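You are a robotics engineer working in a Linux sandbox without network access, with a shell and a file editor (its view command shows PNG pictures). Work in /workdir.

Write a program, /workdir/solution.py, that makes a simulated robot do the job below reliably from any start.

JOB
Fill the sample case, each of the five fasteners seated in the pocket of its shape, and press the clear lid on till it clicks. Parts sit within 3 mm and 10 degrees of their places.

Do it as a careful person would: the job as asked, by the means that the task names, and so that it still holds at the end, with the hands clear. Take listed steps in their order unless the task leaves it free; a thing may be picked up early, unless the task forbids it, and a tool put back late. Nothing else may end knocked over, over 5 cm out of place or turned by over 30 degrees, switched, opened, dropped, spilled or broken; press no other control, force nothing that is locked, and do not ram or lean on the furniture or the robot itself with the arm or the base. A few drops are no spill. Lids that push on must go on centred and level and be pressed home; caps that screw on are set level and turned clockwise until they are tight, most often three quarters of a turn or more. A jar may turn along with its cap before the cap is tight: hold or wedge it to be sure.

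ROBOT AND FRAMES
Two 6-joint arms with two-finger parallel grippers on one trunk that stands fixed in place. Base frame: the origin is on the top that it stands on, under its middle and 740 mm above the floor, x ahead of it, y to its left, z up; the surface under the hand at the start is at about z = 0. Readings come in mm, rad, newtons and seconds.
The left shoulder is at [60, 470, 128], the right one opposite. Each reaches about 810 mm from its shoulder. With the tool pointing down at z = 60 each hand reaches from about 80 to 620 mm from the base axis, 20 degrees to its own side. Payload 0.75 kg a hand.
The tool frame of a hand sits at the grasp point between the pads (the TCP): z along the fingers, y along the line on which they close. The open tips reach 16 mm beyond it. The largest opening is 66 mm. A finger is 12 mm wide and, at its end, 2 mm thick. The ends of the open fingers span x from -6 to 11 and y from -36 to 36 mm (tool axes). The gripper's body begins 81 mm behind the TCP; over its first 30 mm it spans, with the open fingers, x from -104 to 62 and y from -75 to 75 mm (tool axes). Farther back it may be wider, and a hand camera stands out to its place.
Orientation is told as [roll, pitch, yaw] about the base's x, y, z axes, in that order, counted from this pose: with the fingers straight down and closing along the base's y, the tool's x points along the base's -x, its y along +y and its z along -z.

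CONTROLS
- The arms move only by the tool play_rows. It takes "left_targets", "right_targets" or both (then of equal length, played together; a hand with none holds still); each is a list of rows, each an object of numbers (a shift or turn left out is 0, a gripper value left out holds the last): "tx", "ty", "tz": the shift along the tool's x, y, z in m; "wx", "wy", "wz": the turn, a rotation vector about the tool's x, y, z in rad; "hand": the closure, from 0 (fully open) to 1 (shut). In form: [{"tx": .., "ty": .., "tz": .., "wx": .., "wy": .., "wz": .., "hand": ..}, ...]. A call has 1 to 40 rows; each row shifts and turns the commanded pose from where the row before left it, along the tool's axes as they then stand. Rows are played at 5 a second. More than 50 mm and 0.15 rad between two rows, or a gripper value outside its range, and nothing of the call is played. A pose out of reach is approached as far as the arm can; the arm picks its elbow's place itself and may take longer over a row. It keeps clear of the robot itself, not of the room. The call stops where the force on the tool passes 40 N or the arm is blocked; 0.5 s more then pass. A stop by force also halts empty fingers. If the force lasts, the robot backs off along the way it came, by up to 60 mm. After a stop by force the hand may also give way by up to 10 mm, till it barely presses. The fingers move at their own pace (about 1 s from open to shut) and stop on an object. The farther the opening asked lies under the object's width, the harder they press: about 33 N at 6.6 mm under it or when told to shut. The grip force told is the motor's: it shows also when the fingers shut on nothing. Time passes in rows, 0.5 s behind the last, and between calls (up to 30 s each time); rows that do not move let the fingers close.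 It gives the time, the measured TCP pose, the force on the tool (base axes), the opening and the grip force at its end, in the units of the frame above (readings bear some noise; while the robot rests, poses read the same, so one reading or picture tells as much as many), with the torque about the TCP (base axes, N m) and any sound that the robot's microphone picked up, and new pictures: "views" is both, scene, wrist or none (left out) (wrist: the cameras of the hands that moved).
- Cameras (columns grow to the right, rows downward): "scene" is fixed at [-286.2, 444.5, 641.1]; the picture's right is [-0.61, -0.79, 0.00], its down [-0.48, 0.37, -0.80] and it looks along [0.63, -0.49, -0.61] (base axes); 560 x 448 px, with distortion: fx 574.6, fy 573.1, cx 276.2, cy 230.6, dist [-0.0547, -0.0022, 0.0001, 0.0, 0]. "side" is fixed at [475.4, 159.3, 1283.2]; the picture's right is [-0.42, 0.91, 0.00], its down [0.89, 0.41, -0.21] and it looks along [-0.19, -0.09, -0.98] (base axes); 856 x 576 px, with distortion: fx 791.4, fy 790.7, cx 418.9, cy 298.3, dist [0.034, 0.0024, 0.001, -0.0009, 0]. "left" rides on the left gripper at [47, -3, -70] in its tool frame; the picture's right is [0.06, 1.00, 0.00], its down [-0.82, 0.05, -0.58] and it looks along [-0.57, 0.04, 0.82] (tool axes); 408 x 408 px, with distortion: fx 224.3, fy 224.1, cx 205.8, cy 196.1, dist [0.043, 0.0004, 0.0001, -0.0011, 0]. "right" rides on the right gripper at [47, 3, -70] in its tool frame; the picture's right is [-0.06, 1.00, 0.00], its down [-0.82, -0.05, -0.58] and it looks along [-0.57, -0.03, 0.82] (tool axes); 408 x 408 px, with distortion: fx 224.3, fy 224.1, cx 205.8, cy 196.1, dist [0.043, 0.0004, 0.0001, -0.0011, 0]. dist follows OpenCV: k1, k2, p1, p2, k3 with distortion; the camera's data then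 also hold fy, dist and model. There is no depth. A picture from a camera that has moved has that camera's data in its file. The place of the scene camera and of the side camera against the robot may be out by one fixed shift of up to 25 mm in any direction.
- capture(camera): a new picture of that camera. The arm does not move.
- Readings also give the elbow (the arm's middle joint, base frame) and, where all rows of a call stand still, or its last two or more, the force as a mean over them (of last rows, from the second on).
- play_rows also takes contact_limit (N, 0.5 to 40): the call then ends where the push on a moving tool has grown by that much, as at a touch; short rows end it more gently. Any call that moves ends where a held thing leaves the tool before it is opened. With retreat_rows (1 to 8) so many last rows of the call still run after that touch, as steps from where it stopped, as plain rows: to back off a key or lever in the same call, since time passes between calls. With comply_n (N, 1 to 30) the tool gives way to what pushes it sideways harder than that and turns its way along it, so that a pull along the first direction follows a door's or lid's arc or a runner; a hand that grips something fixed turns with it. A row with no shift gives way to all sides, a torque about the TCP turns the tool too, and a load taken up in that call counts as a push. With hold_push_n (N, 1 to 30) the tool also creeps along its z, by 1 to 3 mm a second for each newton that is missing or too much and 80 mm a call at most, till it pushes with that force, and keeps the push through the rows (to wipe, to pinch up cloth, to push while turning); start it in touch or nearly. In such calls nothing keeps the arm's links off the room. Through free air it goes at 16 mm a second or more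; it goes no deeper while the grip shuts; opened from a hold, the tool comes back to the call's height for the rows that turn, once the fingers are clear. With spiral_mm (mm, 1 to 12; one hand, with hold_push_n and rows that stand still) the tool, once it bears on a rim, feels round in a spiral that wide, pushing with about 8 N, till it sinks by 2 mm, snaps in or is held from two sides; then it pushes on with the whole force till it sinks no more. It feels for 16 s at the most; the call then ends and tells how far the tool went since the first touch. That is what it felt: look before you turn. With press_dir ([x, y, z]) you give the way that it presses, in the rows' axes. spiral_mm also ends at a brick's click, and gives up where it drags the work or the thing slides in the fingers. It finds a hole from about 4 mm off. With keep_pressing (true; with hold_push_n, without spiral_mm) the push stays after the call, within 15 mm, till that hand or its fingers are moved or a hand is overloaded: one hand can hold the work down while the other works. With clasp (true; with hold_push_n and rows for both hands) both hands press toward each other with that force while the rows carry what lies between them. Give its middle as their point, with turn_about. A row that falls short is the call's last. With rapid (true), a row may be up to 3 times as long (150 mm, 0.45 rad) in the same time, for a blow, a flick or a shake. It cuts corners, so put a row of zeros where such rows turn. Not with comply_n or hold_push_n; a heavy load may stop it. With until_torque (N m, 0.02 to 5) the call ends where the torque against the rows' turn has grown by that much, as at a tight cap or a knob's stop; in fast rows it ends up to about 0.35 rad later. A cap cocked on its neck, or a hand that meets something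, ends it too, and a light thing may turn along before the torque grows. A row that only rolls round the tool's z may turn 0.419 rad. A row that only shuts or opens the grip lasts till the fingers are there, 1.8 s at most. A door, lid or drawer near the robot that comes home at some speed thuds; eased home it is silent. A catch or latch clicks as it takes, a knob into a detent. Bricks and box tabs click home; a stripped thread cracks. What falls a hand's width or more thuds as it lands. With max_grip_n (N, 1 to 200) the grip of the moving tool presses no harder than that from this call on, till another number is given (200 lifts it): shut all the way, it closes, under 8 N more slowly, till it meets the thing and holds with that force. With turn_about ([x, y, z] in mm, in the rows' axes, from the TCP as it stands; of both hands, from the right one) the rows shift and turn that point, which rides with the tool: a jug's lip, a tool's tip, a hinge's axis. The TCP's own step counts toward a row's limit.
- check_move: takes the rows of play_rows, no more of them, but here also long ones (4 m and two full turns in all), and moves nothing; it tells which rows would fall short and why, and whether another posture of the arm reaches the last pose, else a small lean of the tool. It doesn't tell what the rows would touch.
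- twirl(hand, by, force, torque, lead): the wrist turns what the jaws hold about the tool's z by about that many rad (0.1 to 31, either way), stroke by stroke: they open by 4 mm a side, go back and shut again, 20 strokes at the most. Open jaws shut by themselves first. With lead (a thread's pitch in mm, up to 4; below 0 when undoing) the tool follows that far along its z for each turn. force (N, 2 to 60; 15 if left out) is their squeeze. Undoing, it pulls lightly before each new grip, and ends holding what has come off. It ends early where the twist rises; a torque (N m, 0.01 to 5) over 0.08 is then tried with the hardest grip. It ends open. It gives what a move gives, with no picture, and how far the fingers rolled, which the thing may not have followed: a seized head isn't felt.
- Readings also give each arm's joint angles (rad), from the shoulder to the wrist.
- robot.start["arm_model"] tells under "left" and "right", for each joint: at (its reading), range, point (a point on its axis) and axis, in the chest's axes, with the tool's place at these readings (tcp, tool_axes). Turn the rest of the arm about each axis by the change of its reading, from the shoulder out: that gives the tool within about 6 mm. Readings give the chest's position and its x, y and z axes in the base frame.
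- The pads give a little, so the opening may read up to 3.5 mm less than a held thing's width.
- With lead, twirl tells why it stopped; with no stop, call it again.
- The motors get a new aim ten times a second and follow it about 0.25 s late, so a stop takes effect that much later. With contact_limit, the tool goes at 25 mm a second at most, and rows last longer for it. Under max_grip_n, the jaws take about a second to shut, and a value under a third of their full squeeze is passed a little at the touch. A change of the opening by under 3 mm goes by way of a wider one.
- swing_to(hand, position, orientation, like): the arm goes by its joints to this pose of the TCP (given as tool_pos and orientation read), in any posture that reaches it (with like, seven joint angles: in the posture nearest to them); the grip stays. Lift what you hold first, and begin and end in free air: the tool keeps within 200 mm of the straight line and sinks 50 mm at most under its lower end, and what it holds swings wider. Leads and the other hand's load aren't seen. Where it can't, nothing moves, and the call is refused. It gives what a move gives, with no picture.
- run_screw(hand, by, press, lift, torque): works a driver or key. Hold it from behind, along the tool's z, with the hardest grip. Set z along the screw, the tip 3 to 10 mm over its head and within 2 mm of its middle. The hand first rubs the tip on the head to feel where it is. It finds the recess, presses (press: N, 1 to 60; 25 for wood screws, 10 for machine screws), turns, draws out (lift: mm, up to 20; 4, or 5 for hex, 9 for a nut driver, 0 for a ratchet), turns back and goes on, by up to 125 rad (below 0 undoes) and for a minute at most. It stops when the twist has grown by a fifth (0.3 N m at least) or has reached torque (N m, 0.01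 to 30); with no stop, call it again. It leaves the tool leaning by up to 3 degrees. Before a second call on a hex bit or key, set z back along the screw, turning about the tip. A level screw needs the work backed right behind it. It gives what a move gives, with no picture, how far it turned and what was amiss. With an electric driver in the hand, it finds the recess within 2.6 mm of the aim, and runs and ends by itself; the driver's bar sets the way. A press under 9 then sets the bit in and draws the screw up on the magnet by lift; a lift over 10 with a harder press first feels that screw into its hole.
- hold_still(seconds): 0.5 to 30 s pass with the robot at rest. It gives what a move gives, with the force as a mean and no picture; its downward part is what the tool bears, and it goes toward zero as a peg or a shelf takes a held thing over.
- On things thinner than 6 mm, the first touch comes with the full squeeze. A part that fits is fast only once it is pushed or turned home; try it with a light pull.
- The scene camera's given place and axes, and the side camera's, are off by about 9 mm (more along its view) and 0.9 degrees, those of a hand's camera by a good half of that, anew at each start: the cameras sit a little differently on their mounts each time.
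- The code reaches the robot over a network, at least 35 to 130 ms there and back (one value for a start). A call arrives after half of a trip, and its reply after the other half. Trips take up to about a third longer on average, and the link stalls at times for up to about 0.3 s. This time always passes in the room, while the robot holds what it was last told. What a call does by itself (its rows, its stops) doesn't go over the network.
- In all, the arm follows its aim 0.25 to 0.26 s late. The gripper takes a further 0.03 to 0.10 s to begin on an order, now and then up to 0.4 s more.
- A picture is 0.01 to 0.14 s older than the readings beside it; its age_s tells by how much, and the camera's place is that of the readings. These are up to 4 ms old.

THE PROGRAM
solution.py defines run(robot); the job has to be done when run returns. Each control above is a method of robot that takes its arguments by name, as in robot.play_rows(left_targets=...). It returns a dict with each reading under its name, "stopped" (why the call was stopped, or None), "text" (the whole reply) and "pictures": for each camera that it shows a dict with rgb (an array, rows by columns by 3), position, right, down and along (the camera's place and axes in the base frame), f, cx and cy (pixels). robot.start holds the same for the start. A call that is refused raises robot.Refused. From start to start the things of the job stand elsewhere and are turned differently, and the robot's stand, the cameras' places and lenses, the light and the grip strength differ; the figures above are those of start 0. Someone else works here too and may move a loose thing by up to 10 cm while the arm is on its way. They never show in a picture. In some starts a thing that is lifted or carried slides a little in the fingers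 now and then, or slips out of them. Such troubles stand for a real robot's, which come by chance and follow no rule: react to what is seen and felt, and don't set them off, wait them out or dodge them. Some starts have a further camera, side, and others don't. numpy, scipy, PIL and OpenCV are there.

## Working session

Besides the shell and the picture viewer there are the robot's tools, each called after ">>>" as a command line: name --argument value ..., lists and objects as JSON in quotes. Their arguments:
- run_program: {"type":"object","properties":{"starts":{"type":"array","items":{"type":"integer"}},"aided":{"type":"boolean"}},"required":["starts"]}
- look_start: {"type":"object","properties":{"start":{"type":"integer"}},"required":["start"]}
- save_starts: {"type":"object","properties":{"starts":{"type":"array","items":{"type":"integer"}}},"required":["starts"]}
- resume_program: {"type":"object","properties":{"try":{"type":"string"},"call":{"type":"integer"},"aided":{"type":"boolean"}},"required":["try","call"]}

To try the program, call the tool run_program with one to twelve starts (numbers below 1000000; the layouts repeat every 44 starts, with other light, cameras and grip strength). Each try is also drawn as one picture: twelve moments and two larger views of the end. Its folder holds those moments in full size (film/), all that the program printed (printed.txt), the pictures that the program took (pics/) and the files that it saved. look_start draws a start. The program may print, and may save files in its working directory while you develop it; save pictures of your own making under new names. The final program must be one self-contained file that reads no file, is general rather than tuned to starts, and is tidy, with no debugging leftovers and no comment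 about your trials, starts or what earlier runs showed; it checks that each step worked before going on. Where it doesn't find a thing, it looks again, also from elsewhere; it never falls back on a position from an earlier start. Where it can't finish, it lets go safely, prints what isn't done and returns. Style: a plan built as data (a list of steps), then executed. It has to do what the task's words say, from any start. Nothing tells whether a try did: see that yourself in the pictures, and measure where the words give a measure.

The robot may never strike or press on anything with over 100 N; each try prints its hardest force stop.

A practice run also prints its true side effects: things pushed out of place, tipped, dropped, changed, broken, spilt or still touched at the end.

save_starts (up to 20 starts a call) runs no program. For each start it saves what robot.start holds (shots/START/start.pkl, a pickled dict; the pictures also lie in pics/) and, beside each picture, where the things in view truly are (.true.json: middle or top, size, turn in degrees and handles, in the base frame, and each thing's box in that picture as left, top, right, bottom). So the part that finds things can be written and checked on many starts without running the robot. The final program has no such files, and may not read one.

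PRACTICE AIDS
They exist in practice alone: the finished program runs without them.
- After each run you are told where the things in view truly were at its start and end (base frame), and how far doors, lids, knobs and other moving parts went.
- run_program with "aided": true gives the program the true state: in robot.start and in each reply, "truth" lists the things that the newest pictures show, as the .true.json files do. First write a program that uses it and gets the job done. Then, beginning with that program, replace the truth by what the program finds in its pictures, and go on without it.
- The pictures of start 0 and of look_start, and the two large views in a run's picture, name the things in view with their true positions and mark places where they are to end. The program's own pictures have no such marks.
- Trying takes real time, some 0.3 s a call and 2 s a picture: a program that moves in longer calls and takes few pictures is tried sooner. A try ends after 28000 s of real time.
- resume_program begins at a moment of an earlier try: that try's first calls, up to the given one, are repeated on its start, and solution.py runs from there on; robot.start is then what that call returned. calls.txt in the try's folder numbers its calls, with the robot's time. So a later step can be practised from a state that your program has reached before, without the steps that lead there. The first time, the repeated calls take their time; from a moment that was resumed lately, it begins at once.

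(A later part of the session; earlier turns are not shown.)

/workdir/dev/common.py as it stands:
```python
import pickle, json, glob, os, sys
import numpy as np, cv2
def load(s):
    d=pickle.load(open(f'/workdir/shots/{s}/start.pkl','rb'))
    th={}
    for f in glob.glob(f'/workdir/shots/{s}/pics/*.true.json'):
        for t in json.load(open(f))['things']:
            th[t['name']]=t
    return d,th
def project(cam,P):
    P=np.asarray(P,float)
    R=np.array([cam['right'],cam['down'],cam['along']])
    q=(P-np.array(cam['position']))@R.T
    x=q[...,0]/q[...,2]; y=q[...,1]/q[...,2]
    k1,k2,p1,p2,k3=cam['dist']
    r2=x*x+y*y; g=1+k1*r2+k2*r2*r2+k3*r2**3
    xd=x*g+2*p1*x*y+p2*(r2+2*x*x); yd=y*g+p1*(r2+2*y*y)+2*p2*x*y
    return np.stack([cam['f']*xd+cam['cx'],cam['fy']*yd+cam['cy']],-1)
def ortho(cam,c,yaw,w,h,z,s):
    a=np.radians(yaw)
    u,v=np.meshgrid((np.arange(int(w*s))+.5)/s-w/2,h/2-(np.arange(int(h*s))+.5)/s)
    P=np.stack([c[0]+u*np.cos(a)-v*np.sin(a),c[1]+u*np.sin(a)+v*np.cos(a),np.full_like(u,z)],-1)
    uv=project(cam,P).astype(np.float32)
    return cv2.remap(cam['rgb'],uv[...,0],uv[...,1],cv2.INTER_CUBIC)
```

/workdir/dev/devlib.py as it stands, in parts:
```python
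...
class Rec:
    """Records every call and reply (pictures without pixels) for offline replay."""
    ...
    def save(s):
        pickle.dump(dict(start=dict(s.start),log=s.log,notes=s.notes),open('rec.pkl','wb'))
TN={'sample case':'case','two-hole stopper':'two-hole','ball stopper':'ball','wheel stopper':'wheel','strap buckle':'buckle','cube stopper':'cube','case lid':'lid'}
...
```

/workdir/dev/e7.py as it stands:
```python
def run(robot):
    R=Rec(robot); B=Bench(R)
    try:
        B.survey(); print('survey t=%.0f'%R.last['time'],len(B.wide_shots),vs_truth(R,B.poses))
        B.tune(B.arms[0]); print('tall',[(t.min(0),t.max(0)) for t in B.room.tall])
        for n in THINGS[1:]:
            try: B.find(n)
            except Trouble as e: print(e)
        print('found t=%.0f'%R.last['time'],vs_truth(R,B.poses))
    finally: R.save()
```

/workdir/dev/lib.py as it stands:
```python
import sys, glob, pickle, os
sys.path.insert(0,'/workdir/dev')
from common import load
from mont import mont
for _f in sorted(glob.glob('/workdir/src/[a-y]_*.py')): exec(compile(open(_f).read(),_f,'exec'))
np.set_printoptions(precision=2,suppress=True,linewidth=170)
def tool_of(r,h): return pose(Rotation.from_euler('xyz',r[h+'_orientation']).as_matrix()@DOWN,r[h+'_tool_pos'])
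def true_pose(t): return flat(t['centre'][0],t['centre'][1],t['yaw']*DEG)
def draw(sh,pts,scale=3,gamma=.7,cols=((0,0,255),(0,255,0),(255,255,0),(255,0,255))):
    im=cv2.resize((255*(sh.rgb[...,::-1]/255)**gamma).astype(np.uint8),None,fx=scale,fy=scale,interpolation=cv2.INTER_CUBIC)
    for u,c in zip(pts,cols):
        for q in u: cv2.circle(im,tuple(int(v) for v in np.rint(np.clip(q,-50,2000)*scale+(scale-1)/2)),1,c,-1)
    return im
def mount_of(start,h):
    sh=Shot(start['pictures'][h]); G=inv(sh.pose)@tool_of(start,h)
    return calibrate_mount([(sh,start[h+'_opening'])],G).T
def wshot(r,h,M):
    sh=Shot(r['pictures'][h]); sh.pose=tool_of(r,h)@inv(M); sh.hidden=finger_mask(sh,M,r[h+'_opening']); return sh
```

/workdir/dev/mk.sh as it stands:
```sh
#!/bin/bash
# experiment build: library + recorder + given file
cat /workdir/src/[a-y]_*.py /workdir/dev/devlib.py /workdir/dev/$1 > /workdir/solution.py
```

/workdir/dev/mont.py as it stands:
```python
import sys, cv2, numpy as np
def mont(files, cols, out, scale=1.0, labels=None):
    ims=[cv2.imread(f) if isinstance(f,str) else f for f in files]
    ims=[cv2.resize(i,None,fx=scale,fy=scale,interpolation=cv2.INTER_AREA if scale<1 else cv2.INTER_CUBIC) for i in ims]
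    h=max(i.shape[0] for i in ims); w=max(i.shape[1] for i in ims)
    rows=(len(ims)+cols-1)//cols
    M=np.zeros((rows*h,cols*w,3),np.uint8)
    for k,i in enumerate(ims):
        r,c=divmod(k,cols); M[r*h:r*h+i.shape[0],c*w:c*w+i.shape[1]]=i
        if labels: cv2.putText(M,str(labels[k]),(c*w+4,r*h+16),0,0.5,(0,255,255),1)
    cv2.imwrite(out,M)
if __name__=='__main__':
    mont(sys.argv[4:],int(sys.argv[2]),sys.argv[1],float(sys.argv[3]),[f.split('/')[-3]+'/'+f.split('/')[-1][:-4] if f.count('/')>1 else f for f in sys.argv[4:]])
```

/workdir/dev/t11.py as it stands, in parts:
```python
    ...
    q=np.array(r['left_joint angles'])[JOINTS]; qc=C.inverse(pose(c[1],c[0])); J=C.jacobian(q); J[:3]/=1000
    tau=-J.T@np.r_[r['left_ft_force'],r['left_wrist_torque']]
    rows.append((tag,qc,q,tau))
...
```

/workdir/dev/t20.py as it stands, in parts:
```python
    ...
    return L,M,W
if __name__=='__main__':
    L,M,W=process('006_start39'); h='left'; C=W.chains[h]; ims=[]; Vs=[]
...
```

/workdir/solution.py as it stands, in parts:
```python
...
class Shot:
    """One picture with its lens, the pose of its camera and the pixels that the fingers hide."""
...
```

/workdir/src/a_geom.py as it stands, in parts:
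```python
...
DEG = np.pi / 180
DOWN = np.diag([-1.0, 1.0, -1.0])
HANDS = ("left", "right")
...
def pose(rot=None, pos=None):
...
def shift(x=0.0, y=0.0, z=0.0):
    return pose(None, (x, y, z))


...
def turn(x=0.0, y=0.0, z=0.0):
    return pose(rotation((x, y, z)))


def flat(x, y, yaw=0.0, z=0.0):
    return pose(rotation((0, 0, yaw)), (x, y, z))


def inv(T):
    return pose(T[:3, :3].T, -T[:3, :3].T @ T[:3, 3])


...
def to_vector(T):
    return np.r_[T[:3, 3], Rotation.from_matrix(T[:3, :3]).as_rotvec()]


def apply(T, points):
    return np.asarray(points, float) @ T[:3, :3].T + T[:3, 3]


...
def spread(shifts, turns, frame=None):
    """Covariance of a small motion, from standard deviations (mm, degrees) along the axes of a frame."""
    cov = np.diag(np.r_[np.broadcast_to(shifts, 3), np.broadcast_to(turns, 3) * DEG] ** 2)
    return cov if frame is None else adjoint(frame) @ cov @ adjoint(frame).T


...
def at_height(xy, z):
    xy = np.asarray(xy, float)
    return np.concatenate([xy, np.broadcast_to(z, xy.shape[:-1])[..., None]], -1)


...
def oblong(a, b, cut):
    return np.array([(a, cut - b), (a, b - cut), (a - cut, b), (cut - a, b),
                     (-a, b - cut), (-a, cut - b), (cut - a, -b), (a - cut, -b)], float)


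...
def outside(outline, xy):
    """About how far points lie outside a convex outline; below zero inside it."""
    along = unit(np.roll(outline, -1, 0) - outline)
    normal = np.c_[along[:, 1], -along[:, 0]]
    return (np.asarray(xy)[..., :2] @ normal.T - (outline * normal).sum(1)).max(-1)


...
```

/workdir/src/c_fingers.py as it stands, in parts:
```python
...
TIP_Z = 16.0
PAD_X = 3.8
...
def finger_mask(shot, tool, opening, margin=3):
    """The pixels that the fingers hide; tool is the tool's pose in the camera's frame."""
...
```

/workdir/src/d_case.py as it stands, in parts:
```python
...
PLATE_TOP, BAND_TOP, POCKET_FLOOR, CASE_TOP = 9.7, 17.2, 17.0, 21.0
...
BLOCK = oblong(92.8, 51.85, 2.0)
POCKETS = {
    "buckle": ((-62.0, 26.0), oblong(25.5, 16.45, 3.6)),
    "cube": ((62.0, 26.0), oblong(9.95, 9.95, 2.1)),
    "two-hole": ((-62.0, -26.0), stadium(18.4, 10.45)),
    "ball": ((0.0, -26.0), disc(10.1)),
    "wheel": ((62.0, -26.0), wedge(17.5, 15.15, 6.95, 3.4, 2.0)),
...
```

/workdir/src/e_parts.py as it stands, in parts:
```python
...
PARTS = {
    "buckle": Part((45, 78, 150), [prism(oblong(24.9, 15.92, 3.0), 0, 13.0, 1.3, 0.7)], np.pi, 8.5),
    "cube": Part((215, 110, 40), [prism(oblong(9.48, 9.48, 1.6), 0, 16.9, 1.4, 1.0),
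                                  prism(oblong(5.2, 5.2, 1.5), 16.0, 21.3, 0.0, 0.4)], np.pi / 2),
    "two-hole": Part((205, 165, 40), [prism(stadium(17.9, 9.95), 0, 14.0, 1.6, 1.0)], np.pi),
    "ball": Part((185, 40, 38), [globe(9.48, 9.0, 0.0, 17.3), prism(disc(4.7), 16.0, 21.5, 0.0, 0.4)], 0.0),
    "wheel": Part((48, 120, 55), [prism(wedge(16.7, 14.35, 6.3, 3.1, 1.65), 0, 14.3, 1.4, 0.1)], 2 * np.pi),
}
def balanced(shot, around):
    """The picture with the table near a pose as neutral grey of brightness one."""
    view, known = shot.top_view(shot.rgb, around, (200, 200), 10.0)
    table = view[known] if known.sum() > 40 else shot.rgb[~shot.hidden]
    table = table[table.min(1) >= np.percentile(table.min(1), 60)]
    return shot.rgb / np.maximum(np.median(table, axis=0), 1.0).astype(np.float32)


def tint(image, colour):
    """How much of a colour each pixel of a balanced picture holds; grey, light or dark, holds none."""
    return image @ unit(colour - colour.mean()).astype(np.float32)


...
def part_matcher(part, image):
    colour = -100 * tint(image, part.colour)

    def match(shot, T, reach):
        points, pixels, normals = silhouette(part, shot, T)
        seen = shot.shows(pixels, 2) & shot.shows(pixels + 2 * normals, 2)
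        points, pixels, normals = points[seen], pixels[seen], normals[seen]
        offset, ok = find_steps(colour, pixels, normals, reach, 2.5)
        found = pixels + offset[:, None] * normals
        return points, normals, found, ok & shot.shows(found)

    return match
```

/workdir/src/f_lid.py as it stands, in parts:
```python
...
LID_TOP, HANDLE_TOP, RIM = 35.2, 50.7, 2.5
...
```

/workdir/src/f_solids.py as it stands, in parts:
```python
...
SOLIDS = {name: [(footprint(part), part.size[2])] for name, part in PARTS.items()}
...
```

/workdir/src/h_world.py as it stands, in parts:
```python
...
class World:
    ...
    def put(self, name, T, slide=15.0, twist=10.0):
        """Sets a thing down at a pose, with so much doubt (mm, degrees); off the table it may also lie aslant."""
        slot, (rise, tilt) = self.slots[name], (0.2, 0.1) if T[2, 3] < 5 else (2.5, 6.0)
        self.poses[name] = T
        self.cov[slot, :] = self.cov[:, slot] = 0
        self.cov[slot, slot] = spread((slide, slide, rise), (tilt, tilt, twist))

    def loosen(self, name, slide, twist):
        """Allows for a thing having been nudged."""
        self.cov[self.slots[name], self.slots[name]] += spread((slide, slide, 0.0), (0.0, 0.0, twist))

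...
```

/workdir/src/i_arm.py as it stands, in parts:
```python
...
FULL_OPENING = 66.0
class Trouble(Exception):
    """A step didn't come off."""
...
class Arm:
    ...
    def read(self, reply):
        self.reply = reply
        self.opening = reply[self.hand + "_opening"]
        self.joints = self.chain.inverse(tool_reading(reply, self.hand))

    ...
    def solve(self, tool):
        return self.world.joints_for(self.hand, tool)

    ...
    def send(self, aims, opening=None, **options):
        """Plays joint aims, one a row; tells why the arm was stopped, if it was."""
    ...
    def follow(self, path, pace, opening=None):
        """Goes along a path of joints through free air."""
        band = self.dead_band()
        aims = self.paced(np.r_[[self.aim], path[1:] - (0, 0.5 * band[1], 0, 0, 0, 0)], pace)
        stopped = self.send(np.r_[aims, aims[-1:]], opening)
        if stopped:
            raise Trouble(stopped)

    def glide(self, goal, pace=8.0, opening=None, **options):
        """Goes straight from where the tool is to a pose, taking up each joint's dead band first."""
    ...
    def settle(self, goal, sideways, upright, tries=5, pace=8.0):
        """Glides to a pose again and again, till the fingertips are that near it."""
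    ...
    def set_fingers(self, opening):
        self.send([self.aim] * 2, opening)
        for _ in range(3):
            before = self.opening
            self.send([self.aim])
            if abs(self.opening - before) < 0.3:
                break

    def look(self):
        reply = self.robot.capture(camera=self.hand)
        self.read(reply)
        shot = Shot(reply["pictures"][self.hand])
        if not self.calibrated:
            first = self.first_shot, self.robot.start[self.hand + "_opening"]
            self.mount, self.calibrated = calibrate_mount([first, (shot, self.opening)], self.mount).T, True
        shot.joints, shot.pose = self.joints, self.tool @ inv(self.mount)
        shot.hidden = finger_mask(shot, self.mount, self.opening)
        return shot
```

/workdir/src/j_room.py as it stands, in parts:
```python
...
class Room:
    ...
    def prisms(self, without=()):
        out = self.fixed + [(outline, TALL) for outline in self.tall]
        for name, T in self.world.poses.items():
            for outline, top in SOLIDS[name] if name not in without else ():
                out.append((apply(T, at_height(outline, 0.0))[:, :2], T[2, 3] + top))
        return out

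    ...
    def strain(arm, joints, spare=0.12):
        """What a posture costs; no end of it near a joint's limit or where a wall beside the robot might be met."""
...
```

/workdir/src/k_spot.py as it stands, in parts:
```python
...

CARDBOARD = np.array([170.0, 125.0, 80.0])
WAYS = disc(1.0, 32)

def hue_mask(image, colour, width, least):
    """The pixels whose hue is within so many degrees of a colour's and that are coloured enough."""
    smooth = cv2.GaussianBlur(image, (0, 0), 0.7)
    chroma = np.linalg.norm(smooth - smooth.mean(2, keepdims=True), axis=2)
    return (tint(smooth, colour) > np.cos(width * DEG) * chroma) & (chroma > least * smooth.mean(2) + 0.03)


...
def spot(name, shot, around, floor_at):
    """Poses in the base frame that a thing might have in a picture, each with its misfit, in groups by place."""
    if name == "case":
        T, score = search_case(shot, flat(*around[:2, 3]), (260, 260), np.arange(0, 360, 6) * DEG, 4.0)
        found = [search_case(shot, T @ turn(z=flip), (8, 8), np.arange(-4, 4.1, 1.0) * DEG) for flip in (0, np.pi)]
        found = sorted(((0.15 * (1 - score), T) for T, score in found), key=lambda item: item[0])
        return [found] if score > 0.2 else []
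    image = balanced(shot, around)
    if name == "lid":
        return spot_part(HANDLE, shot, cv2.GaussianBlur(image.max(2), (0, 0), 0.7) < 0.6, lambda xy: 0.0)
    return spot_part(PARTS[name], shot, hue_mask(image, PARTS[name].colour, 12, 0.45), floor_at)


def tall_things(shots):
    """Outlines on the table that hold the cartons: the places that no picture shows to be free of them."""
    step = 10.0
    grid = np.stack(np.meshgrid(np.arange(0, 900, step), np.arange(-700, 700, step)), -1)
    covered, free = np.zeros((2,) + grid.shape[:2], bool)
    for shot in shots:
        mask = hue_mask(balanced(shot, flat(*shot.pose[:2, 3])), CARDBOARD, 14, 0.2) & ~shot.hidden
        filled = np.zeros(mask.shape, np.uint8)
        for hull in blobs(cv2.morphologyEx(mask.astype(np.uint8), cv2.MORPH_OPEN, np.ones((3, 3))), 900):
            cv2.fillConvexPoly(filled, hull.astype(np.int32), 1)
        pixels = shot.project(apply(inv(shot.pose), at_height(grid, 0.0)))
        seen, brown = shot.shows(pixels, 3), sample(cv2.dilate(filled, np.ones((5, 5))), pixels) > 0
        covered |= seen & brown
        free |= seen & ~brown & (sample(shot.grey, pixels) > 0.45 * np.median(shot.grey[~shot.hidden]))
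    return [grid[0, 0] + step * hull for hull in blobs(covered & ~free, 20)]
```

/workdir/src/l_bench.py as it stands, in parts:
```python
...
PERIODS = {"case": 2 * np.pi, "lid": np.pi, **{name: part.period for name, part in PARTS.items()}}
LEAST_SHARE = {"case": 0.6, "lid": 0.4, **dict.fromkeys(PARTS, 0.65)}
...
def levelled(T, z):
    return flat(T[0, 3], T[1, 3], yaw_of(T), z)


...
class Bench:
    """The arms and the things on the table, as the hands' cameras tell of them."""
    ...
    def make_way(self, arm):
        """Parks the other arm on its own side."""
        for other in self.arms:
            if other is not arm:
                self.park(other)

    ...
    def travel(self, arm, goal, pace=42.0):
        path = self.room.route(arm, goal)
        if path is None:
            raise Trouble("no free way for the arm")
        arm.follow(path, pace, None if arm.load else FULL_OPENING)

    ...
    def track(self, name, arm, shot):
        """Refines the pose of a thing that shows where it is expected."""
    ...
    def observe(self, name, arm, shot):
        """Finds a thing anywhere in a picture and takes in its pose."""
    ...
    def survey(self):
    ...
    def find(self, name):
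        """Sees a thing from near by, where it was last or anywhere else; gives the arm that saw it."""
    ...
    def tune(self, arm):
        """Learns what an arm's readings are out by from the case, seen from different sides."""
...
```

>>> run_program --starts '[0,14]' --aided true

```text
start 0: the program crashed; ended at 5 s after 4 calls; force stops 0; side effects: none; picture: runs/011_start0/film.png
truly, at the start (base frame, mm): sample case middle [331.0, 87.0, 11.0], turned -101.0 degrees; two-hole stopper middle [422.0, 258.0, 7.0], turned 169.0 degrees; ball stopper middle [358.0, -152.0, 11.0], turned 45.0 degrees; wheel stopper middle [249.0, 350.0, 7.0], turned -31.0 degrees; strap buckle middle [152.0, 162.0, 7.0], turned -61.0 degrees; cube stopper middle [510.0, 232.0, 11.0], turned 61.0 degrees; case lid middle [481.0, 93.0, 25.0], turned -89.0 degrees; scrap tray middle [335.0, -280.0, 13.0], turned -90.0 degrees; stock carton middle [655.0, 150.0, 50.0], turned -93.0 degrees; stock carton middle [645.0, 420.0, 60.0], turned -88.0 degrees; dispenser foot middle [325.0, -480.0, 49.0], turned -90.0 degrees
truly, at the end (base frame, mm): sample case middle [331.0, 87.0, 11.0], turned -101.0 degrees; two-hole stopper middle [422.0, 258.0, 7.0], turned 169.0 degrees; ball stopper middle [358.0, -152.0, 11.0], turned 45.0 degrees; wheel stopper middle [249.0, 350.0, 7.0], turned -31.0 degrees; strap buckle middle [152.0, 162.0, 7.0], turned -61.0 degrees; cube stopper middle [510.0, 232.0, 11.0], turned 61.0 degrees; case lid middle [481.0, 93.0, 25.0], turned -89.0 degrees; dispenser foot middle [325.0, -480.0, 49.0], turned -90.0 degrees; scrap tray middle [335.0, -280.0, 13.0], turned -90.0 degrees; leaflet middle [604.0, -480.0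, 133.0], turned -90.0 degrees; spool middle [305.0, -650.0, 29.0], turned -90.0 degrees; empty spool middle [415.0, -720.0, 29.0], turned -90.0 degrees
Traceback (most recent call last):
  File "solution.py", line 1259, in run
    B.survey(); print('survey t=%.0f'%R.last['time'],len(B.wide_shots),vs_truth(R,B.poses))
    ~~~~~~~~^^
  File "solution.py", line 1188, in survey
    for count, sightings in enumerate(self.sweep(THINGS), 1):
                            ~~~~~~~~~^^^^^^^^^^^^^^^^^^^^^^^
  File "solution.py", line 1181, in sweep
    arm, shot = self.look_at(xy, 380.0)
                ~~~~~~~~~~~~^^^^^^^^^^^
  File "solution.py", line 1119, in look_at
    return arm, arm.look()
                ~~~~~~~~^^
  File "solution.py", line 840, in look
    self.read(reply)
    ~~~~~~~~~^^^^^^^
  File "solution.py", line 732, in read
    self.opening = reply[self.hand + "_opening"]
                   ~~~~~^^^^^^^^^^^^^^^^^^^^^^^^
KeyError: 'left_opening'

start 14: the program crashed; ended at 6 s after 4 calls; force stops 0; side effects: none; picture: runs/011_start14/film.png
truly, at the start (base frame, mm): sample case middle [254.0, 177.0, 11.0], turned -77.0 degrees; two-hole stopper middle [93.0, 11.0, 7.0], turned 129.0 degrees; ball stopper middle [197.0, -21.0, 11.0], turned 31.0 degrees; wheel stopper middle [335.0, 437.0, 7.0], turned -78.0 degrees; strap buckle middle [491.0, -79.0, 7.0], turned 8.0 degrees; cube stopper middle [530.0, 314.0, 11.0], turned -102.0 degrees; case lid middle [436.0, 221.0, 25.0], turned -97.0 degrees; scrap tray middle [335.0, -280.0, 13.0], turned -90.0 degrees; stock carton middle [645.0, 420.0, 60.0], turned -88.0 degrees; stock carton middle [655.0, 150.0, 50.0], turned -93.0 degrees
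truly, at the end (base frame, mm): sample case middle [254.0, 177.0, 11.0], turned -77.0 degrees; two-hole stopper middle [93.0, 11.0, 7.0], turned 129.0 degrees; ball stopper middle [197.0, -21.0, 11.0], turned 31.0 degrees; wheel stopper middle [335.0, 437.0, 7.0], turned -78.0 degrees; strap buckle middle [491.0, -79.0, 7.0], turned 8.0 degrees; cube stopper middle [530.0, 314.0, 11.0], turned -102.0 degrees; case lid middle [436.0, 221.0, 25.0], turned -97.0 degrees; dispenser foot middle [325.0, -480.0, 49.0], turned -90.0 degrees; scrap tray middle [335.0, -280.0, 13.0], turned -90.0 degrees; leaflet middle [604.0, -480.0, 133.0], turned -90.0 degrees; spool middle [305.0, -650.0, 29.0], turned -90.0 degrees; empty spool middle [415.0, -720.0, 29.0], turned -90.0 degrees
Traceback (most recent call last):
  File "solution.py", line 1259, in run
    B.survey(); print('survey t=%.0f'%R.last['time'],len(B.wide_shots),vs_truth(R,B.poses))
    ~~~~~~~~^^
  File "solution.py", line 1188, in survey
    for count, sightings in enumerate(self.sweep(THINGS), 1):
                            ~~~~~~~~~^^^^^^^^^^^^^^^^^^^^^^^
  File "solution.py", line 1181, in sweep
    arm, shot = self.look_at(xy, 380.0)
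                ~~~~~~~~~~~~^^^^^^^^^^^
  File "solution.py", line 1119, in look_at
    return arm, arm.look()
                ~~~~~~~~^^
  File "solution.py", line 840, in look
    self.read(reply)
    ~~~~~~~~~^^^^^^^
  File "solution.py", line 732, in read
    self.opening = reply[self.hand + "_opening"]
                   ~~~~~^^^^^^^^^^^^^^^^^^^^^^^^
KeyError: 'left_opening'
```

```bash
cd /workdir && python - <<'E'
s=open('src/i_arm.py').read()
s=s.replace('''        reply = self.robot.capture(camera=self.hand)
        self.read(reply)
        shot = Shot(reply["pictures"][self.hand])
''','''        self.send([self.aim], views="wrist")
        shot = Shot(self.reply["pictures"][self.hand])
''').replace("stopped = self.send(np.r_[aims, aims[-1:]], opening)","stopped = self.send(aims, opening)")
open('src/i_arm.py','w').write(s)
E
bash dev/mk.sh e7.py; wc -l solution.py
```

```text
1264 solution.py
```

>>> run_program --starts '[0,14]' --aided true

```text
start 0: the program ran to its end; ended at 124 s after 81 calls; force stops 0; side effects: none; picture: runs/012_start0/film.png
truly, at the start (base frame, mm): sample case middle [331.0, 87.0, 11.0], turned -101.0 degrees; two-hole stopper middle [422.0, 258.0, 7.0], turned 169.0 degrees; ball stopper middle [358.0, -152.0, 11.0], turned 45.0 degrees; wheel stopper middle [249.0, 350.0, 7.0], turned -31.0 degrees; strap buckle middle [152.0, 162.0, 7.0], turned -61.0 degrees; cube stopper middle [510.0, 232.0, 11.0], turned 61.0 degrees; case lid middle [481.0, 93.0, 25.0], turned -89.0 degrees; scrap tray middle [335.0, -280.0, 13.0], turned -90.0 degrees; stock carton middle [655.0, 150.0, 50.0], turned -93.0 degrees; stock carton middle [645.0, 420.0, 60.0], turned -88.0 degrees; dispenser foot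 middle [325.0, -480.0, 49.0], turned -90.0 degrees
truly, at the end (base frame, mm): sample case middle [331.0, 87.0, 11.0], turned -101.0 degrees; two-hole stopper middle [422.0, 258.0, 7.0], turned 169.0 degrees; ball stopper middle [358.0, -152.0, 11.0], turned 45.0 degrees; wheel stopper middle [249.0, 350.0, 7.0], turned -31.0 degrees; strap buckle middle [152.0, 162.0, 7.0], turned -61.0 degrees; cube stopper middle [510.0, 232.0, 11.0], turned 61.0 degrees; case lid middle [481.0, 93.0, 25.0], turned -89.0 degrees; scrap tray middle [335.0, -280.0, 13.0], turned -90.0 degrees; dispenser foot middle [325.0, -480.0, 49.0], turned -90.0 degrees; leaflet middle [604.0, -480.0, 133.0], turned -90.0 degrees; spool middle [305.0, -650.0, 29.0], turned -90.0 degrees
survey t=47 9 ball:(6,-5,0°) buckle:(-13,8,1°) case:(-12,4,2°) cube:(-24,5,-1°) lid:(-11,-3,-1°) two-hole:(-20,3,3°) wheel:none
tall [(array([580., 330.]), array([890., 670.])), (array([600.,  70.]), array([890., 290.]))]
the wheel is nowhere to be seen
found t=124 ball:(2,-2,-0°) buckle:(7,6,1°) case:(7,4,1°) cube:(5,5,1°) lid:(6,3,1°) two-hole:(4,4,0°) wheel:none

start 14: the program ran to its end; ended at 115 s after 81 calls; force stops 0; side effects: none; picture: runs/012_start14/film.png
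truly, at the start (base frame, mm): sample case middle [254.0, 177.0, 11.0], turned -77.0 degrees; two-hole stopper middle [93.0, 11.0, 7.0], turned 129.0 degrees; ball stopper middle [197.0, -21.0, 11.0], turned 31.0 degrees; wheel stopper middle [335.0, 437.0, 7.0], turned -78.0 degrees; strap buckle middle [491.0, -79.0, 7.0], turned 8.0 degrees; cube stopper middle [530.0, 314.0, 11.0], turned -102.0 degrees; case lid middle [436.0, 221.0, 25.0], turned -97.0 degrees; scrap tray middle [335.0, -280.0, 13.0], turned -90.0 degrees; stock carton middle [645.0, 420.0, 60.0], turned -88.0 degrees; stock carton middle [655.0, 150.0, 50.0], turned -93.0 degrees
truly, at the end (base frame, mm): sample case middle [254.0, 177.0, 11.0], turned -77.0 degrees; two-hole stopper middle [93.0, 11.0, 7.0], turned 129.0 degrees; ball stopper middle [197.0, -21.0, 11.0], turned 31.0 degrees; wheel stopper middle [335.0, 437.0, 7.0], turned -78.0 degrees; strap buckle middle [491.0, -79.0, 7.0], turned 8.0 degrees; cube stopper middle [530.0, 314.0, 11.0], turned -102.0 degrees; case lid middle [436.0, 221.0, 25.0], turned -97.0 degrees; scrap tray middle [335.0, -280.0, 13.0], turned -90.0 degrees; dispenser foot middle [325.0, -480.0, 49.0], turned -90.0 degrees; leaflet middle [604.0, -480.0, 133.0], turned -90.0 degrees
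survey t=42 9 ball:(12,9,-0°) buckle:(13,3,-0°) case:(32,12,0°) cube:(-5,31,4°) lid:(23,21,-1°) two-hole:(5,11,-2°) wheel:none
tall [(array([610., 290.]), array([890., 690.])), (array([610.,  60.]), array([890., 230.]))]
the wheel is nowhere to be seen
found t=115 ball:(-3,-11,0°) buckle:(-4,4,-3°) case:(3,-10,-1°) cube:(5,-10,-1°) lid:(3,-10,-1°) two-hole:(-3,-9,-2°) wheel:none
```

```bash
cd /workdir && cat > dev/t30.py <<'E'
from lib import *
import json
exec(open('/workdir/dev/devlib.py').read())
S={}
for s in range(44):
    d,th=load(s)
    for h in HANDS:
        f=f'/workdir/shots/{s}/pics/000_{h}.true.json'
        if not os.path.exists(f): continue
        sh=Shot(d['pictures'][h]); sh.hidden=finger_mask(sh,inv(sh.pose)@tool_of(d,h),66,12)
        for t in json.load(open(f))['things']:
            n=TN.get(t['name'],'carton' if 'carton' in t['name'] else None)
            if n not in PARTS and n!='carton': continue
            im=cv2.GaussianBlur(balanced(sh,flat(*t['centre'][:2])),(0,0),.7)
            b=t.get('box') or t.get('box_px'); l,tp,r,bt=[int(v) for v in b]
            p=im[max(tp,0):bt+1,max(l,0):r+1].reshape(-1,3)
            if len(p)<50: continue
            c=np.linalg.norm(p-p.mean(1,keepdims=True),axis=1); k=c>0.5*np.percentile(c,95)
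            if np.percentile(c,95)<.08: continue
            p=p[k]; hue=np.degrees(np.arctan2(np.sqrt(3)*(p[:,1]-p[:,2]),2*p[:,0]-p[:,1]-p[:,2]))
            S.setdefault(n,[]).append((np.percentile(hue,10),np.median(hue),np.percentile(hue,90),np.percentile(c[k]/p.mean(1),10),np.median(c[k]/p.mean(1)),np.median(c[k]),np.median(p.mean(1))))
for n,v in S.items():
    v=np.array(v); col=PARTS[n].colour if n in PARTS else CARDBOARD
    print(n,len(v),'model hue %.0f'%np.degrees(np.arctan2(np.sqrt(3)*(col[1]-col[2]),2*col[0]-col[1]-col[2])))
    for q in (0,10,50,90,100): print('   ',q,np.percentile(v,q,axis=0))
E
python dev/t30.py
```

```text
Traceback (most recent call last):
  File "/workdir/dev/t30.py", line 15, in <module>
    b=t.get('box') or t.get('box_px'); l,tp,r,bt=[int(v) for v in b]
                                                                  ^
TypeError: 'NoneType' object is not iterable
```

```bash
cd /workdir && python -c "
import json;print(json.load(open('shots/0/pics/000_left.true.json'))['things'][0])"
```

```text
{'name': 'sample case', 'centre': [331.0, 87.0, 11.0], 'size': [200.0, 118.0, 21.0], 'yaw': -101.0, 'tilt': 0, 'foot_top_z': [0.0, 21.0], 'box': [-17, -26, 208, 110]}
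```

```bash
cd /workdir && sed -i "s/b=t.get('box') or t.get('box_px'); l,tp,r,bt=\[int(v) for v in b\]/b=t.get('box')\n            if not b: continue\n            l,tp,r,bt=[max(int(v),0) for v in b]/" dev/t30.py && python dev/t30.py
```

```text
two-hole 30 model hue 47
    0 [40.37 41.17 42.33  0.2   0.34  0.15  0.45]
    10 [43.3  44.93 45.9   0.46  0.61  0.44  0.74]
    50 [45.93 47.25 47.93  0.56  0.75  0.65  0.95]
    90 [46.91 48.27 50.    0.67  0.83  0.75  0.99]
    100 [47.12 50.68 64.03  0.71  0.85  0.85  1.07]
cube 34 model hue 23
    0 [16.45 18.27 19.07  0.47  0.65  0.44  0.58]
    10 [18.42 19.94 21.02  0.59  0.82  0.56  0.67]
    50 [19.22 20.85 21.93  0.64  0.9   0.65  0.73]
    90 [20.09 21.73 23.14  0.71  0.96  0.7   0.76]
    100 [22.12 23.27 23.65  0.75  1.03  0.73  0.78]
carton 96 model hue 30
    0 [-138.49 -137.22 -135.73    0.15    0.2     0.06    0.33]
    10 [27.53 28.77 30.02  0.32  0.38  0.23  0.58]
    50 [29.02 30.26 31.45  0.36  0.4   0.33  0.81]
    90 [30.72 32.09 33.29  0.38  0.43  0.36  0.88]
    100 [31.88 33.97 35.45  0.39  0.49  0.38  0.95]
ball 26 model hue 1
    0 [-1.48 -0.32  0.65  0.47  0.75  0.45  0.48]
    10 [-0.86  0.24  1.07  0.51  0.8   0.47  0.57]
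    50 [-0.27  0.96  1.92  0.58  0.9   0.51  0.61]
    90 [0.35 1.41 2.7  0.67 0.97 0.57 0.66]
    100 [0.64 1.76 3.55 0.79 1.   0.6  0.68]
wheel 26 model hue 125
    0 [126.53 130.83 132.47   0.22   0.34   0.17   0.52]
    10 [128.03 131.42 133.68   0.26   0.4    0.22   0.54]
    50 [129.76 132.87 134.6    0.31   0.46   0.26   0.58]
    90 [132.16 134.11 136.38   0.37   0.5    0.29   0.61]
    100 [133.96 135.81 137.     0.43   0.53   0.3    0.64]
buckle 34 model hue -138
    0 [-138.17 -136.41 -135.24    0.28    0.33    0.23    0.32]
    10 [-136.23 -135.72 -134.67    0.47    0.67    0.33    0.55]
    50 [-135.6  -134.99 -134.03    0.58    0.76    0.5     0.69]
    90 [-134.52 -133.94 -132.99    0.66    0.82    0.56    0.73]
    100 [-134.01 -131.71 -130.81    0.69    0.85    0.6     1.03]
```

```bash
cd /workdir && python - <<'E'
s=open('src/e_parts.py').read()
s=s.replace("(45, 78, 150)","(48, 74, 150)").replace("(215, 110, 40)","(215, 105, 45)").replace("(185, 40, 38)","(175, 58, 56)").replace("(48, 120, 55)","(68, 126, 81)")
open('src/e_parts.py','w').write(s)
s=open('src/k_spot.py').read()
s=s.replace("CARDBOARD = np.array([170.0, 125.0, 80.0])","CARDBOARD = np.array([165.0, 128.0, 91.0])")
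s=s.replace('''def hue_mask(image, colour, width, least):
    """The pixels whose hue is within so many degrees of a colour's and that are coloured enough."""
''','''def hue_mask(image, colour):
    """The pixels that have about a colour's hue and at least half of its saturation."""
''').replace('''    return (tint(smooth, colour) > np.cos(width * DEG) * chroma) & (chroma > least * smooth.mean(2) + 0.03)''',
'''    saturation = np.linalg.norm(colour - colour.mean()) / colour.mean()
    return (tint(smooth, colour) > np.cos(11 * DEG) * chroma) & (chroma > 0.48 * saturation * smooth.mean(2) + 0.03)''')
s=s.replace(".colour, 12, 0.45)",".colour)").replace("CARDBOARD, 14, 0.2)","CARDBOARD)")
open('src/k_spot.py','w').write(s)
E
cat > src/m_grips.py <<'E'
# ---------------------------------------------------------------- choosing how to take hold

# For each thing: the hand's turn against it, the width between the pads, and how much worse that hold is.
GRIPS = {
    "buckle": [(0, 31.8, 0.0), (180, 31.8, 0.0), (90, 49.8, 0.5), (270, 49.8, 0.5)],
    "cube": [(angle, 19.0, 0.0) for angle in range(0, 360, 90)],
    "two-hole": [(0, 19.9, 0.0), (180, 19.9, 0.0), (90, 35.8, 3.0), (270, 35.8, 3.0)],
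    "ball": [(angle, 19.0, 0.0) for angle in range(0, 360, 30)],
    "wheel": [(90, 33.4, 0.0), (270, 33.4, 0.0)],
    "lid": [(0, 13.7, 0.0), (180, 13.7, 0.0)],
}
LEANS = np.array([0, 10, -10, 20, -20, 30, -30, 40]) * DEG
HOVER = 65.0


class Hold:
    """A way for an arm to hold a thing: the tool's pose in the thing's frame."""

    def __init__(self, name, arm, angle, width, lean, cost):
        self.arm, self.width, self.cost = arm, width, cost
        self.opening = min(width + 17, FULL_OPENING)
        self.tips = LID_TOP + 3.0 if name == "lid" else 5.0
        height = self.tips + 4 * np.cos(lean) + 5 * abs(np.sin(lean))
        self.tool = shift(z=height) @ turn(z=angle * DEG) @ pose(DOWN) @ turn(y=-lean) @ shift(-PAD_X, 0, 4 - TIP_Z)


def places(name):
    """The poses in the case's frame at which a thing is home."""
    home = shift(z=PLATE_TOP) if name == "lid" else shift(*POCKETS[name][0], POCKET_FLOOR)
    return [home @ turn(z=yaw) for yaw in np.arange(0, 2 * np.pi - 0.01, PERIODS[name] or 30 * DEG)]


class Chooser:
    """Ranks the ways to bring a thing home, or to where it can be taken better."""

    def __init__(self, bench, name):
        self.bench, self.name, self.room = bench, name, bench.room
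        self.prisms = self.room.prisms([name])
        self.beside_case = self.room.prisms([name, "case"] + list(bench.seated) * (name == "lid"))

    def cost(self, hold, at, prisms):
        """What it costs to come straight down to a thing at this pose."""
        tool = at @ hold.tool
        return max(self.room.cost(hold.arm, tool, hold.opening, prisms),
                   self.room.strain(hold.arm, hold.arm.solve(shift(z=HOVER + 5) @ tool)))

    def holds(self, at, arms):
        out = []
        for arm in arms:
            for angle, width, worse in GRIPS[self.name]:
                for lean in LEANS:
                    hold = Hold(self.name, arm, angle, width, lean, worse + (lean / (20 * DEG)) ** 2)
                    hold.cost += self.cost(hold, at, self.beside_case if at[2, 3] > 5 else self.prisms)
                    out.append(hold)
        return sorted((hold for hold in out if hold.cost < np.inf), key=lambda hold: hold.cost)

    def homes(self, hold):
        """The thing's places in the case for a hold, each with its cost; better where the camera faces the case."""
        case = self.bench.poses["case"]
        for place in places(self.name):
            cost = self.cost(hold, case @ place, self.beside_case)
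            ahead = apply(place @ hold.tool, (-45.0, 0.0, 0.0))
            if cost < np.inf:
                yield cost + (self.name != "lid") * max(outside(BLOCK, ahead) + 10, 0) / 40, place

    def straight_home(self, at, arms):
        """(cost, hold, place), cheapest first."""
        ways = [(hold.cost + cost + (hold.arm.hand == "right"), hold, place)
                for hold in self.holds(at, arms)[:40] for cost, place in self.homes(hold)]
        return sorted(ways, key=lambda way: way[0])


E
cat > dev/t31.py <<'E'
from lib import *
import json,time
exec(open('/workdir/dev/devlib.py').read())
class Fake:
    def __init__(s,st): s.start=st
def bench(s):
    d,th=load(s); B=Bench(Fake(d))
    for k,t in th.items():
        if k in TN: B.world.put(TN[k],true_pose(t))
    tr=th['scrap tray']['centre']; dx,dy=tr[0]-335,tr[1]+280
    B.room.tall=[apply(flat(655+dx,150+dy,-93*DEG),at_height(oblong(90,65,1),0))[:,:2],apply(flat(645+dx,420+dy,-88*DEG),at_height(oblong(110,75,1),0))[:,:2]]
    return B
if __name__=='__main__':
  for s in range(44):
    B=bench(s); line=''
    for n in (*PARTS,'lid'):
        c=Chooser(B,n); w=c.straight_home(B.poses[n],B.arms)
        if w and w[0][0]<4: line+=' %s %s%.0f'%(n[:2],w[0][1].arm.hand[0],w[0][0])
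        else:
            h=c.holds(B.poses[n],B.arms)
            line+=' [%s %s pick %s]'%(n,'%s%.1f'%(w[0][1].arm.hand[0],w[0][0]) if w else 'none','%s%.1f'%(h[0].arm.hand[0],h[0].cost) if h else 'NONE')
    print(s,line)
E
python -c "
import json
for s in (0,):
  for t in json.load(open(f'/workdir/shots/{s}/pics/000_side.true.json'))['things']: print(t['name'],t['size'])"; time python dev/t31.py
```

```text
sample case [200.0, 118.0, 21.0]
two-hole stopper [36.0, 20.0, 14.0]
ball stopper [19.0, 19.0, 21.0]
wheel stopper [34.0, 28.0, 14.0]
strap buckle [50.0, 32.0, 13.0]
cube stopper [19.0, 19.0, 21.0]
case lid [193.0, 111.0, 50.0]
scrap tray [140.0, 140.0, 25.0]
stock carton [180.0, 120.0, 100.0]
stock carton [220.0, 140.0, 120.0]
dispenser foot [130.0, 130.0, 98.0]
0  bu l0 cu l2 tw l0 ba r4 wh l0 li l2
1  bu l3 cu l2 [two-hole l8.1 pick r0.2] ba l0 wh l0 li l3
2  bu l0 cu l0 tw l0 ba l0 wh l0 li l0
3  bu l3 cu l0 tw l0 ba l0 wh l0 li l0
4  bu l2 cu l0 tw l1 ba l3 wh l0 li l0
5  [buckle l5.5 pick r5.3] cu l0 tw l0 ba l0 [wheel none pick l1.0] li l1
6  bu l2 cu l0 [two-hole l5.5 pick l5.3] [ball l5.5 pick r5.0] wh l1 li l0
7  bu l2 cu l0 [two-hole l7.8 pick r0.4] [ball r5.2 pick r0.0] wh l0 li l1
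8  bu l3 cu l0 tw l2 ba l0 wh l1 li l0
9  bu l2 cu l0 [two-hole none pick l1.6] ba l0 wh l0 li l1
10  bu l0 cu l0 tw l1 [ball r5.3 pick r0.0] wh l0 li l3
11  [buckle none pick r0.0] cu l0 tw l2 ba l0 wh l0 li l1
12  [buckle r4.3 pick r3.2] cu l0 tw l2 ba l0 wh l0 li l2
13  bu l1 cu l2 tw l0 [ball none pick r0.5] wh l0 li l0
14  [buckle none pick r1.5] [cube none pick NONE] tw l4 ba l0 wh l0 li l0
15  bu l2 cu l0 tw r4 ba l1 wh l0 li l0
16  bu l2 cu l0 tw l0 ba l0 wh l1 li l0
17  bu l0 cu l0 [two-hole r7.6 pick r0.0] ba l0 wh l0 li l1
18  bu l1 cu l0 tw l0 ba l0 [wheel none pick l0.0] [lid none pick r4.4]
19  [buckle l5.7 pick r0.0] cu l0 tw l2 [ball l4.9 pick l4.9] wh l0 li l0
20  bu l3 cu l0 tw l4 ba l0 wh l0 li l0
21  bu l0 cu l0 [two-hole l6.4 pick l5.6] ba l1 wh l0 li l0
22  bu r3 cu l1 [two-hole l6.5 pick r0.0] [ball r4.1 pick r0.0] wh l0 li l0
23  bu l0 cu l0 tw l2 ba l0 wh l1 li l1
24  bu l2 cu l0 tw r3 [ball none pick r0.0] wh l1 li l0
25  bu l3 cu l0 tw l0 ba l0 wh l0 li l0
26  bu l0 cu l0 tw l3 ba l0 wh l0 li l0
27  bu r2 cu l0 tw l0 ba l1 wh l1 li l1
28  bu l0 cu l0 tw l1 ba l0 [wheel r5.2 pick r2.8] li l0
29  bu l2 cu l0 tw l0 ba l0 wh l0 li l0
30  bu l1 cu l0 tw l3 ba l1 wh l1 li l1
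31  bu l1 cu l2 tw l0 ba l1 wh l0 li l0
32  [buckle l5.9 pick r2.5] cu l0 tw l2 ba r3 wh l0 li l0
33  bu l2 cu l0 tw l0 ba l0 wh l0 li l0
34  bu l0 cu l0 [two-hole l4.0 pick r0.0] ba l0 wh l2 li l2
35  [buckle l5.9 pick r0.0] cu l0 [two-hole l4.4 pick r2.8] ba l0 wh l1 li l0
36  bu l0 cu l2 tw l3 ba r2 wh l0 li l0
37  bu l0 cu l0 tw l0 ba l2 wh l4 li l1
38  bu l0 cu l0 tw l0 ba l0 wh l0 li l1
39  bu l0 cu l0 tw l0 ba l0 wh l1 li l0
40  bu l0 cu l0 [two-hole l4.5 pick l0.5] ba l0 wh l0 li l0
41  bu r2 cu l0 [two-hole r9.7 pick r8.7] ba r2 wh l1 li l0
42  bu l0 cu l0 tw l1 ba l0 wh l3 li l0
43  bu l3 cu l0 tw l3 ba l1 wh l0 li l1
real	0m45.734s
user	0m45.540s
sys	0m0.191s
```

```bash
cd /workdir && cat > src/n_job.py <<'E'
# ---------------------------------------------------------------- the job

class Job(Bench):

    def choose(self, name):
        for cost, hold, place in Chooser(self, name).straight_home(self.poses[name], self.arms)[:8]:
            return hold, place
        raise Trouble(f"no way to take the {name}")

    def see_load(self, arm, shot, slide=0.4, twist=1.0):
        """Refits where the load sits in the hand; False if it doesn't show there."""
        fit = self.fit(arm.load, shot, arm.mount @ arm.load_pose, spread(slide, twist))
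        self.last_fit = fit
        if fit.share >= LEAST_SHARE[arm.load]:
            arm.load_pose = inv(arm.mount) @ fit.T
        return fit.share >= LEAST_SHARE[arm.load]

    def pick(self, name, hold):
        arm, planned = hold.arm, self.poses[name]
        self.make_way(arm)
        self.travel(arm, shift(z=HOVER) @ planned @ hold.tool)
        if not self.observe(name, arm, arm.look()):
            raise Trouble(f"the {name} has gone")

        def goal(height):
            return levelled(self.poses[name], self.poses[name][2, 3] + height) @ hold.tool

        above = SOLIDS[name][-1][1] - hold.tips + 7
        arm.glide(goal(above + 5), 15.0, hold.opening)
        arm.settle(goal(above), 2.0, 3.0, 3)
        if not self.track(name, arm, arm.look()):
            raise Trouble(f"the {name} has gone")
        arm.settle(goal(above), 1.2, 3.0, 3)
        arm.glide(goal(1.0), 6.0)
        arm.settle(goal(0.0), 1.5, 0.8, 3, 3.0)
        arm.set_fingers(0.0)
        if not -4.5 < arm.opening - hold.width < 2.5:
            raise Trouble(f"the fingers missed the {name}")
        lying = inv(arm.tool) @ self.poses[name]
        squared = inv(hold.tool)
        arm.load, arm.load_pose = name, pose(squared[:3, :3], (lying[0, 3], 0.0, lying[2, 3]))
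        if not self.see_load(arm, arm.look(), (1.5, 1.5, 0.3), (2.0, 2.0, 3.0)):
            raise Trouble(f"the {name} doesn't show in the hand")
        del self.poses[name]


E
cat > dev/e8.py <<'E'
def run(robot):
    R=Rec(robot); J=Job(R); rng=np.random.default_rng(1); out=open('exp.txt','w')
    def P(*a): print(*a,file=out,flush=True)
    np.set_printoptions(precision=2,suppress=True,linewidth=170)
    def vec(T): v=to_vector(T); return np.r_[v[:3],v[3:]/DEG]
    try:
        J.survey(); J.tune(J.arms[0])
        for n in ('cube','buckle','two-hole','wheel','ball'):
            J.find(n); hold,place=J.choose(n); arm=hold.arm
            try: J.pick(n,hold)
            except Trouble as e:
                P(n,'trouble',e,arm.opening); arm.set_fingers(66); arm.load=None; arm.glide(shift(z=60)@arm.tool); continue
            P(n,'picked t=%.0f'%R.last['time'],arm.opening,vec(hold.tool@arm.load_pose),J.last_fit.share,J.last_fit.good)
            def goal(h,d=np.eye(4)): return J.poses['case']@shift(z=h)@place@d@inv(arm.load_pose)
            def off(): return vec(inv(J.poses['case']@place)@arm.tool@arm.load_pose)
            def look(tag):
                sh=arm.look(); before=off(); a=J.see_load(arm,sh); f=J.last_fit; b=J.track('case',arm,sh)
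                P('  ',tag,a,b,'%.2f'%f.share,'pred',before,'seen',off(),'F',arm.reply[arm.hand+'_ft_force']); return sh
            J.travel(arm,goal(HOVER)); look('hover')
            arm.settle(goal(25),2,3,2,15); look('25')
            for k,rad in enumerate((0.0,0.7,1.1,1.5,2.0,2.5,0.0)):
                a=rng.uniform(0,6.28); d=shift(rad*np.cos(a),rad*np.sin(a))
                arm.settle(goal(7,d),0.6,1.5,4,4); look('near')
                n0=len(R.log); ok=arm.settle(goal(6.5,d),0.35,1.2,6,3); o=off()
                arm.glide(goal(-1.5,d)@inv(goal(6.5,d))@shift(z=6.5-o[2])@arm.tool if 0 else shift(z=-1.5-o[2])@arm.tool,2.0)
                P(' trial',rad,ok,len(R.log)-n0-1,'at',o); J.world.loosen('case',1.0,0.5); look('down')
                if k<6: arm.glide(shift(z=16)@arm.tool,4)
            arm.set_fingers(hold.opening); arm.load=None; arm.glide(shift(z=70)@arm.tool,10); J.seated[n]=place; J.poses[n]=J.poses['case']@place; arm.look()
    finally: R.save()
E
bash dev/mk.sh e8.py
```

```text
(no output)
```

>>> run_program --starts '[2]' --aided true

```text
start 2: the program ran to its end; ended at 520 s after 512 calls; force stops 0; side effects: none; picture: runs/013_start2/film.png
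truly, at the start (base frame, mm): sample case middle [365.0, 426.0, 11.0], turned -35.0 degrees; two-hole stopper middle [328.0, 185.0, 7.0], turned -67.0 degrees; ball stopper middle [342.0, 68.0, 11.0], turned 161.0 degrees; wheel stopper middle [193.0, 257.0, 7.0], turned -77.0 degrees; strap buckle middle [407.0, 172.0, 7.0], turned 71.0 degrees; cube stopper middle [227.0, 196.0, 11.0], turned -36.0 degrees; case lid middle [195.0, 32.0, 25.0], turned -107.0 degrees; scrap tray middle [335.0, -280.0, 13.0], turned -90.0 degrees; stock carton middle [655.0, 150.0, 50.0], turned -93.0 degrees
truly, at the end (base frame, mm): sample case middle [363.0, 424.0, 11.0], turned -35.0 degrees; two-hole stopper middle [298.0, 438.0, 22.0], turned -35.0 degrees; ball stopper middle [350.0, 402.0, 26.0], turned -50.0 degrees; wheel stopper middle [400.0, 367.0, 22.0], turned -35.0 degrees; strap buckle middle [328.0, 481.0, 22.0], turned -34.0 degrees; cube stopper middle [429.0, 410.0, 26.0], turned 145.0 degrees; case lid middle [195.0, 32.0, 25.0], turned -107.0 degrees; dispenser foot middle [325.0, -480.0, 49.0], turned -90.0 degrees; scrap tray middle [335.0, -280.0, 13.0], turned -90.0 degrees; leaflet middle [604.0, -480.0, 133.0], turned -90.0 degrees; stock carton middle [645.0, 420.0, 60.0], turned -88.0 degrees; spool middle [305.0, -650.0, 29.0], turned -90.0 degrees; empty spool middle [415.0, -720.0, 29.0], turned -90.0 degrees; stock carton middle [655.0, 150.0, 50.0], turned -93.0 degrees
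```

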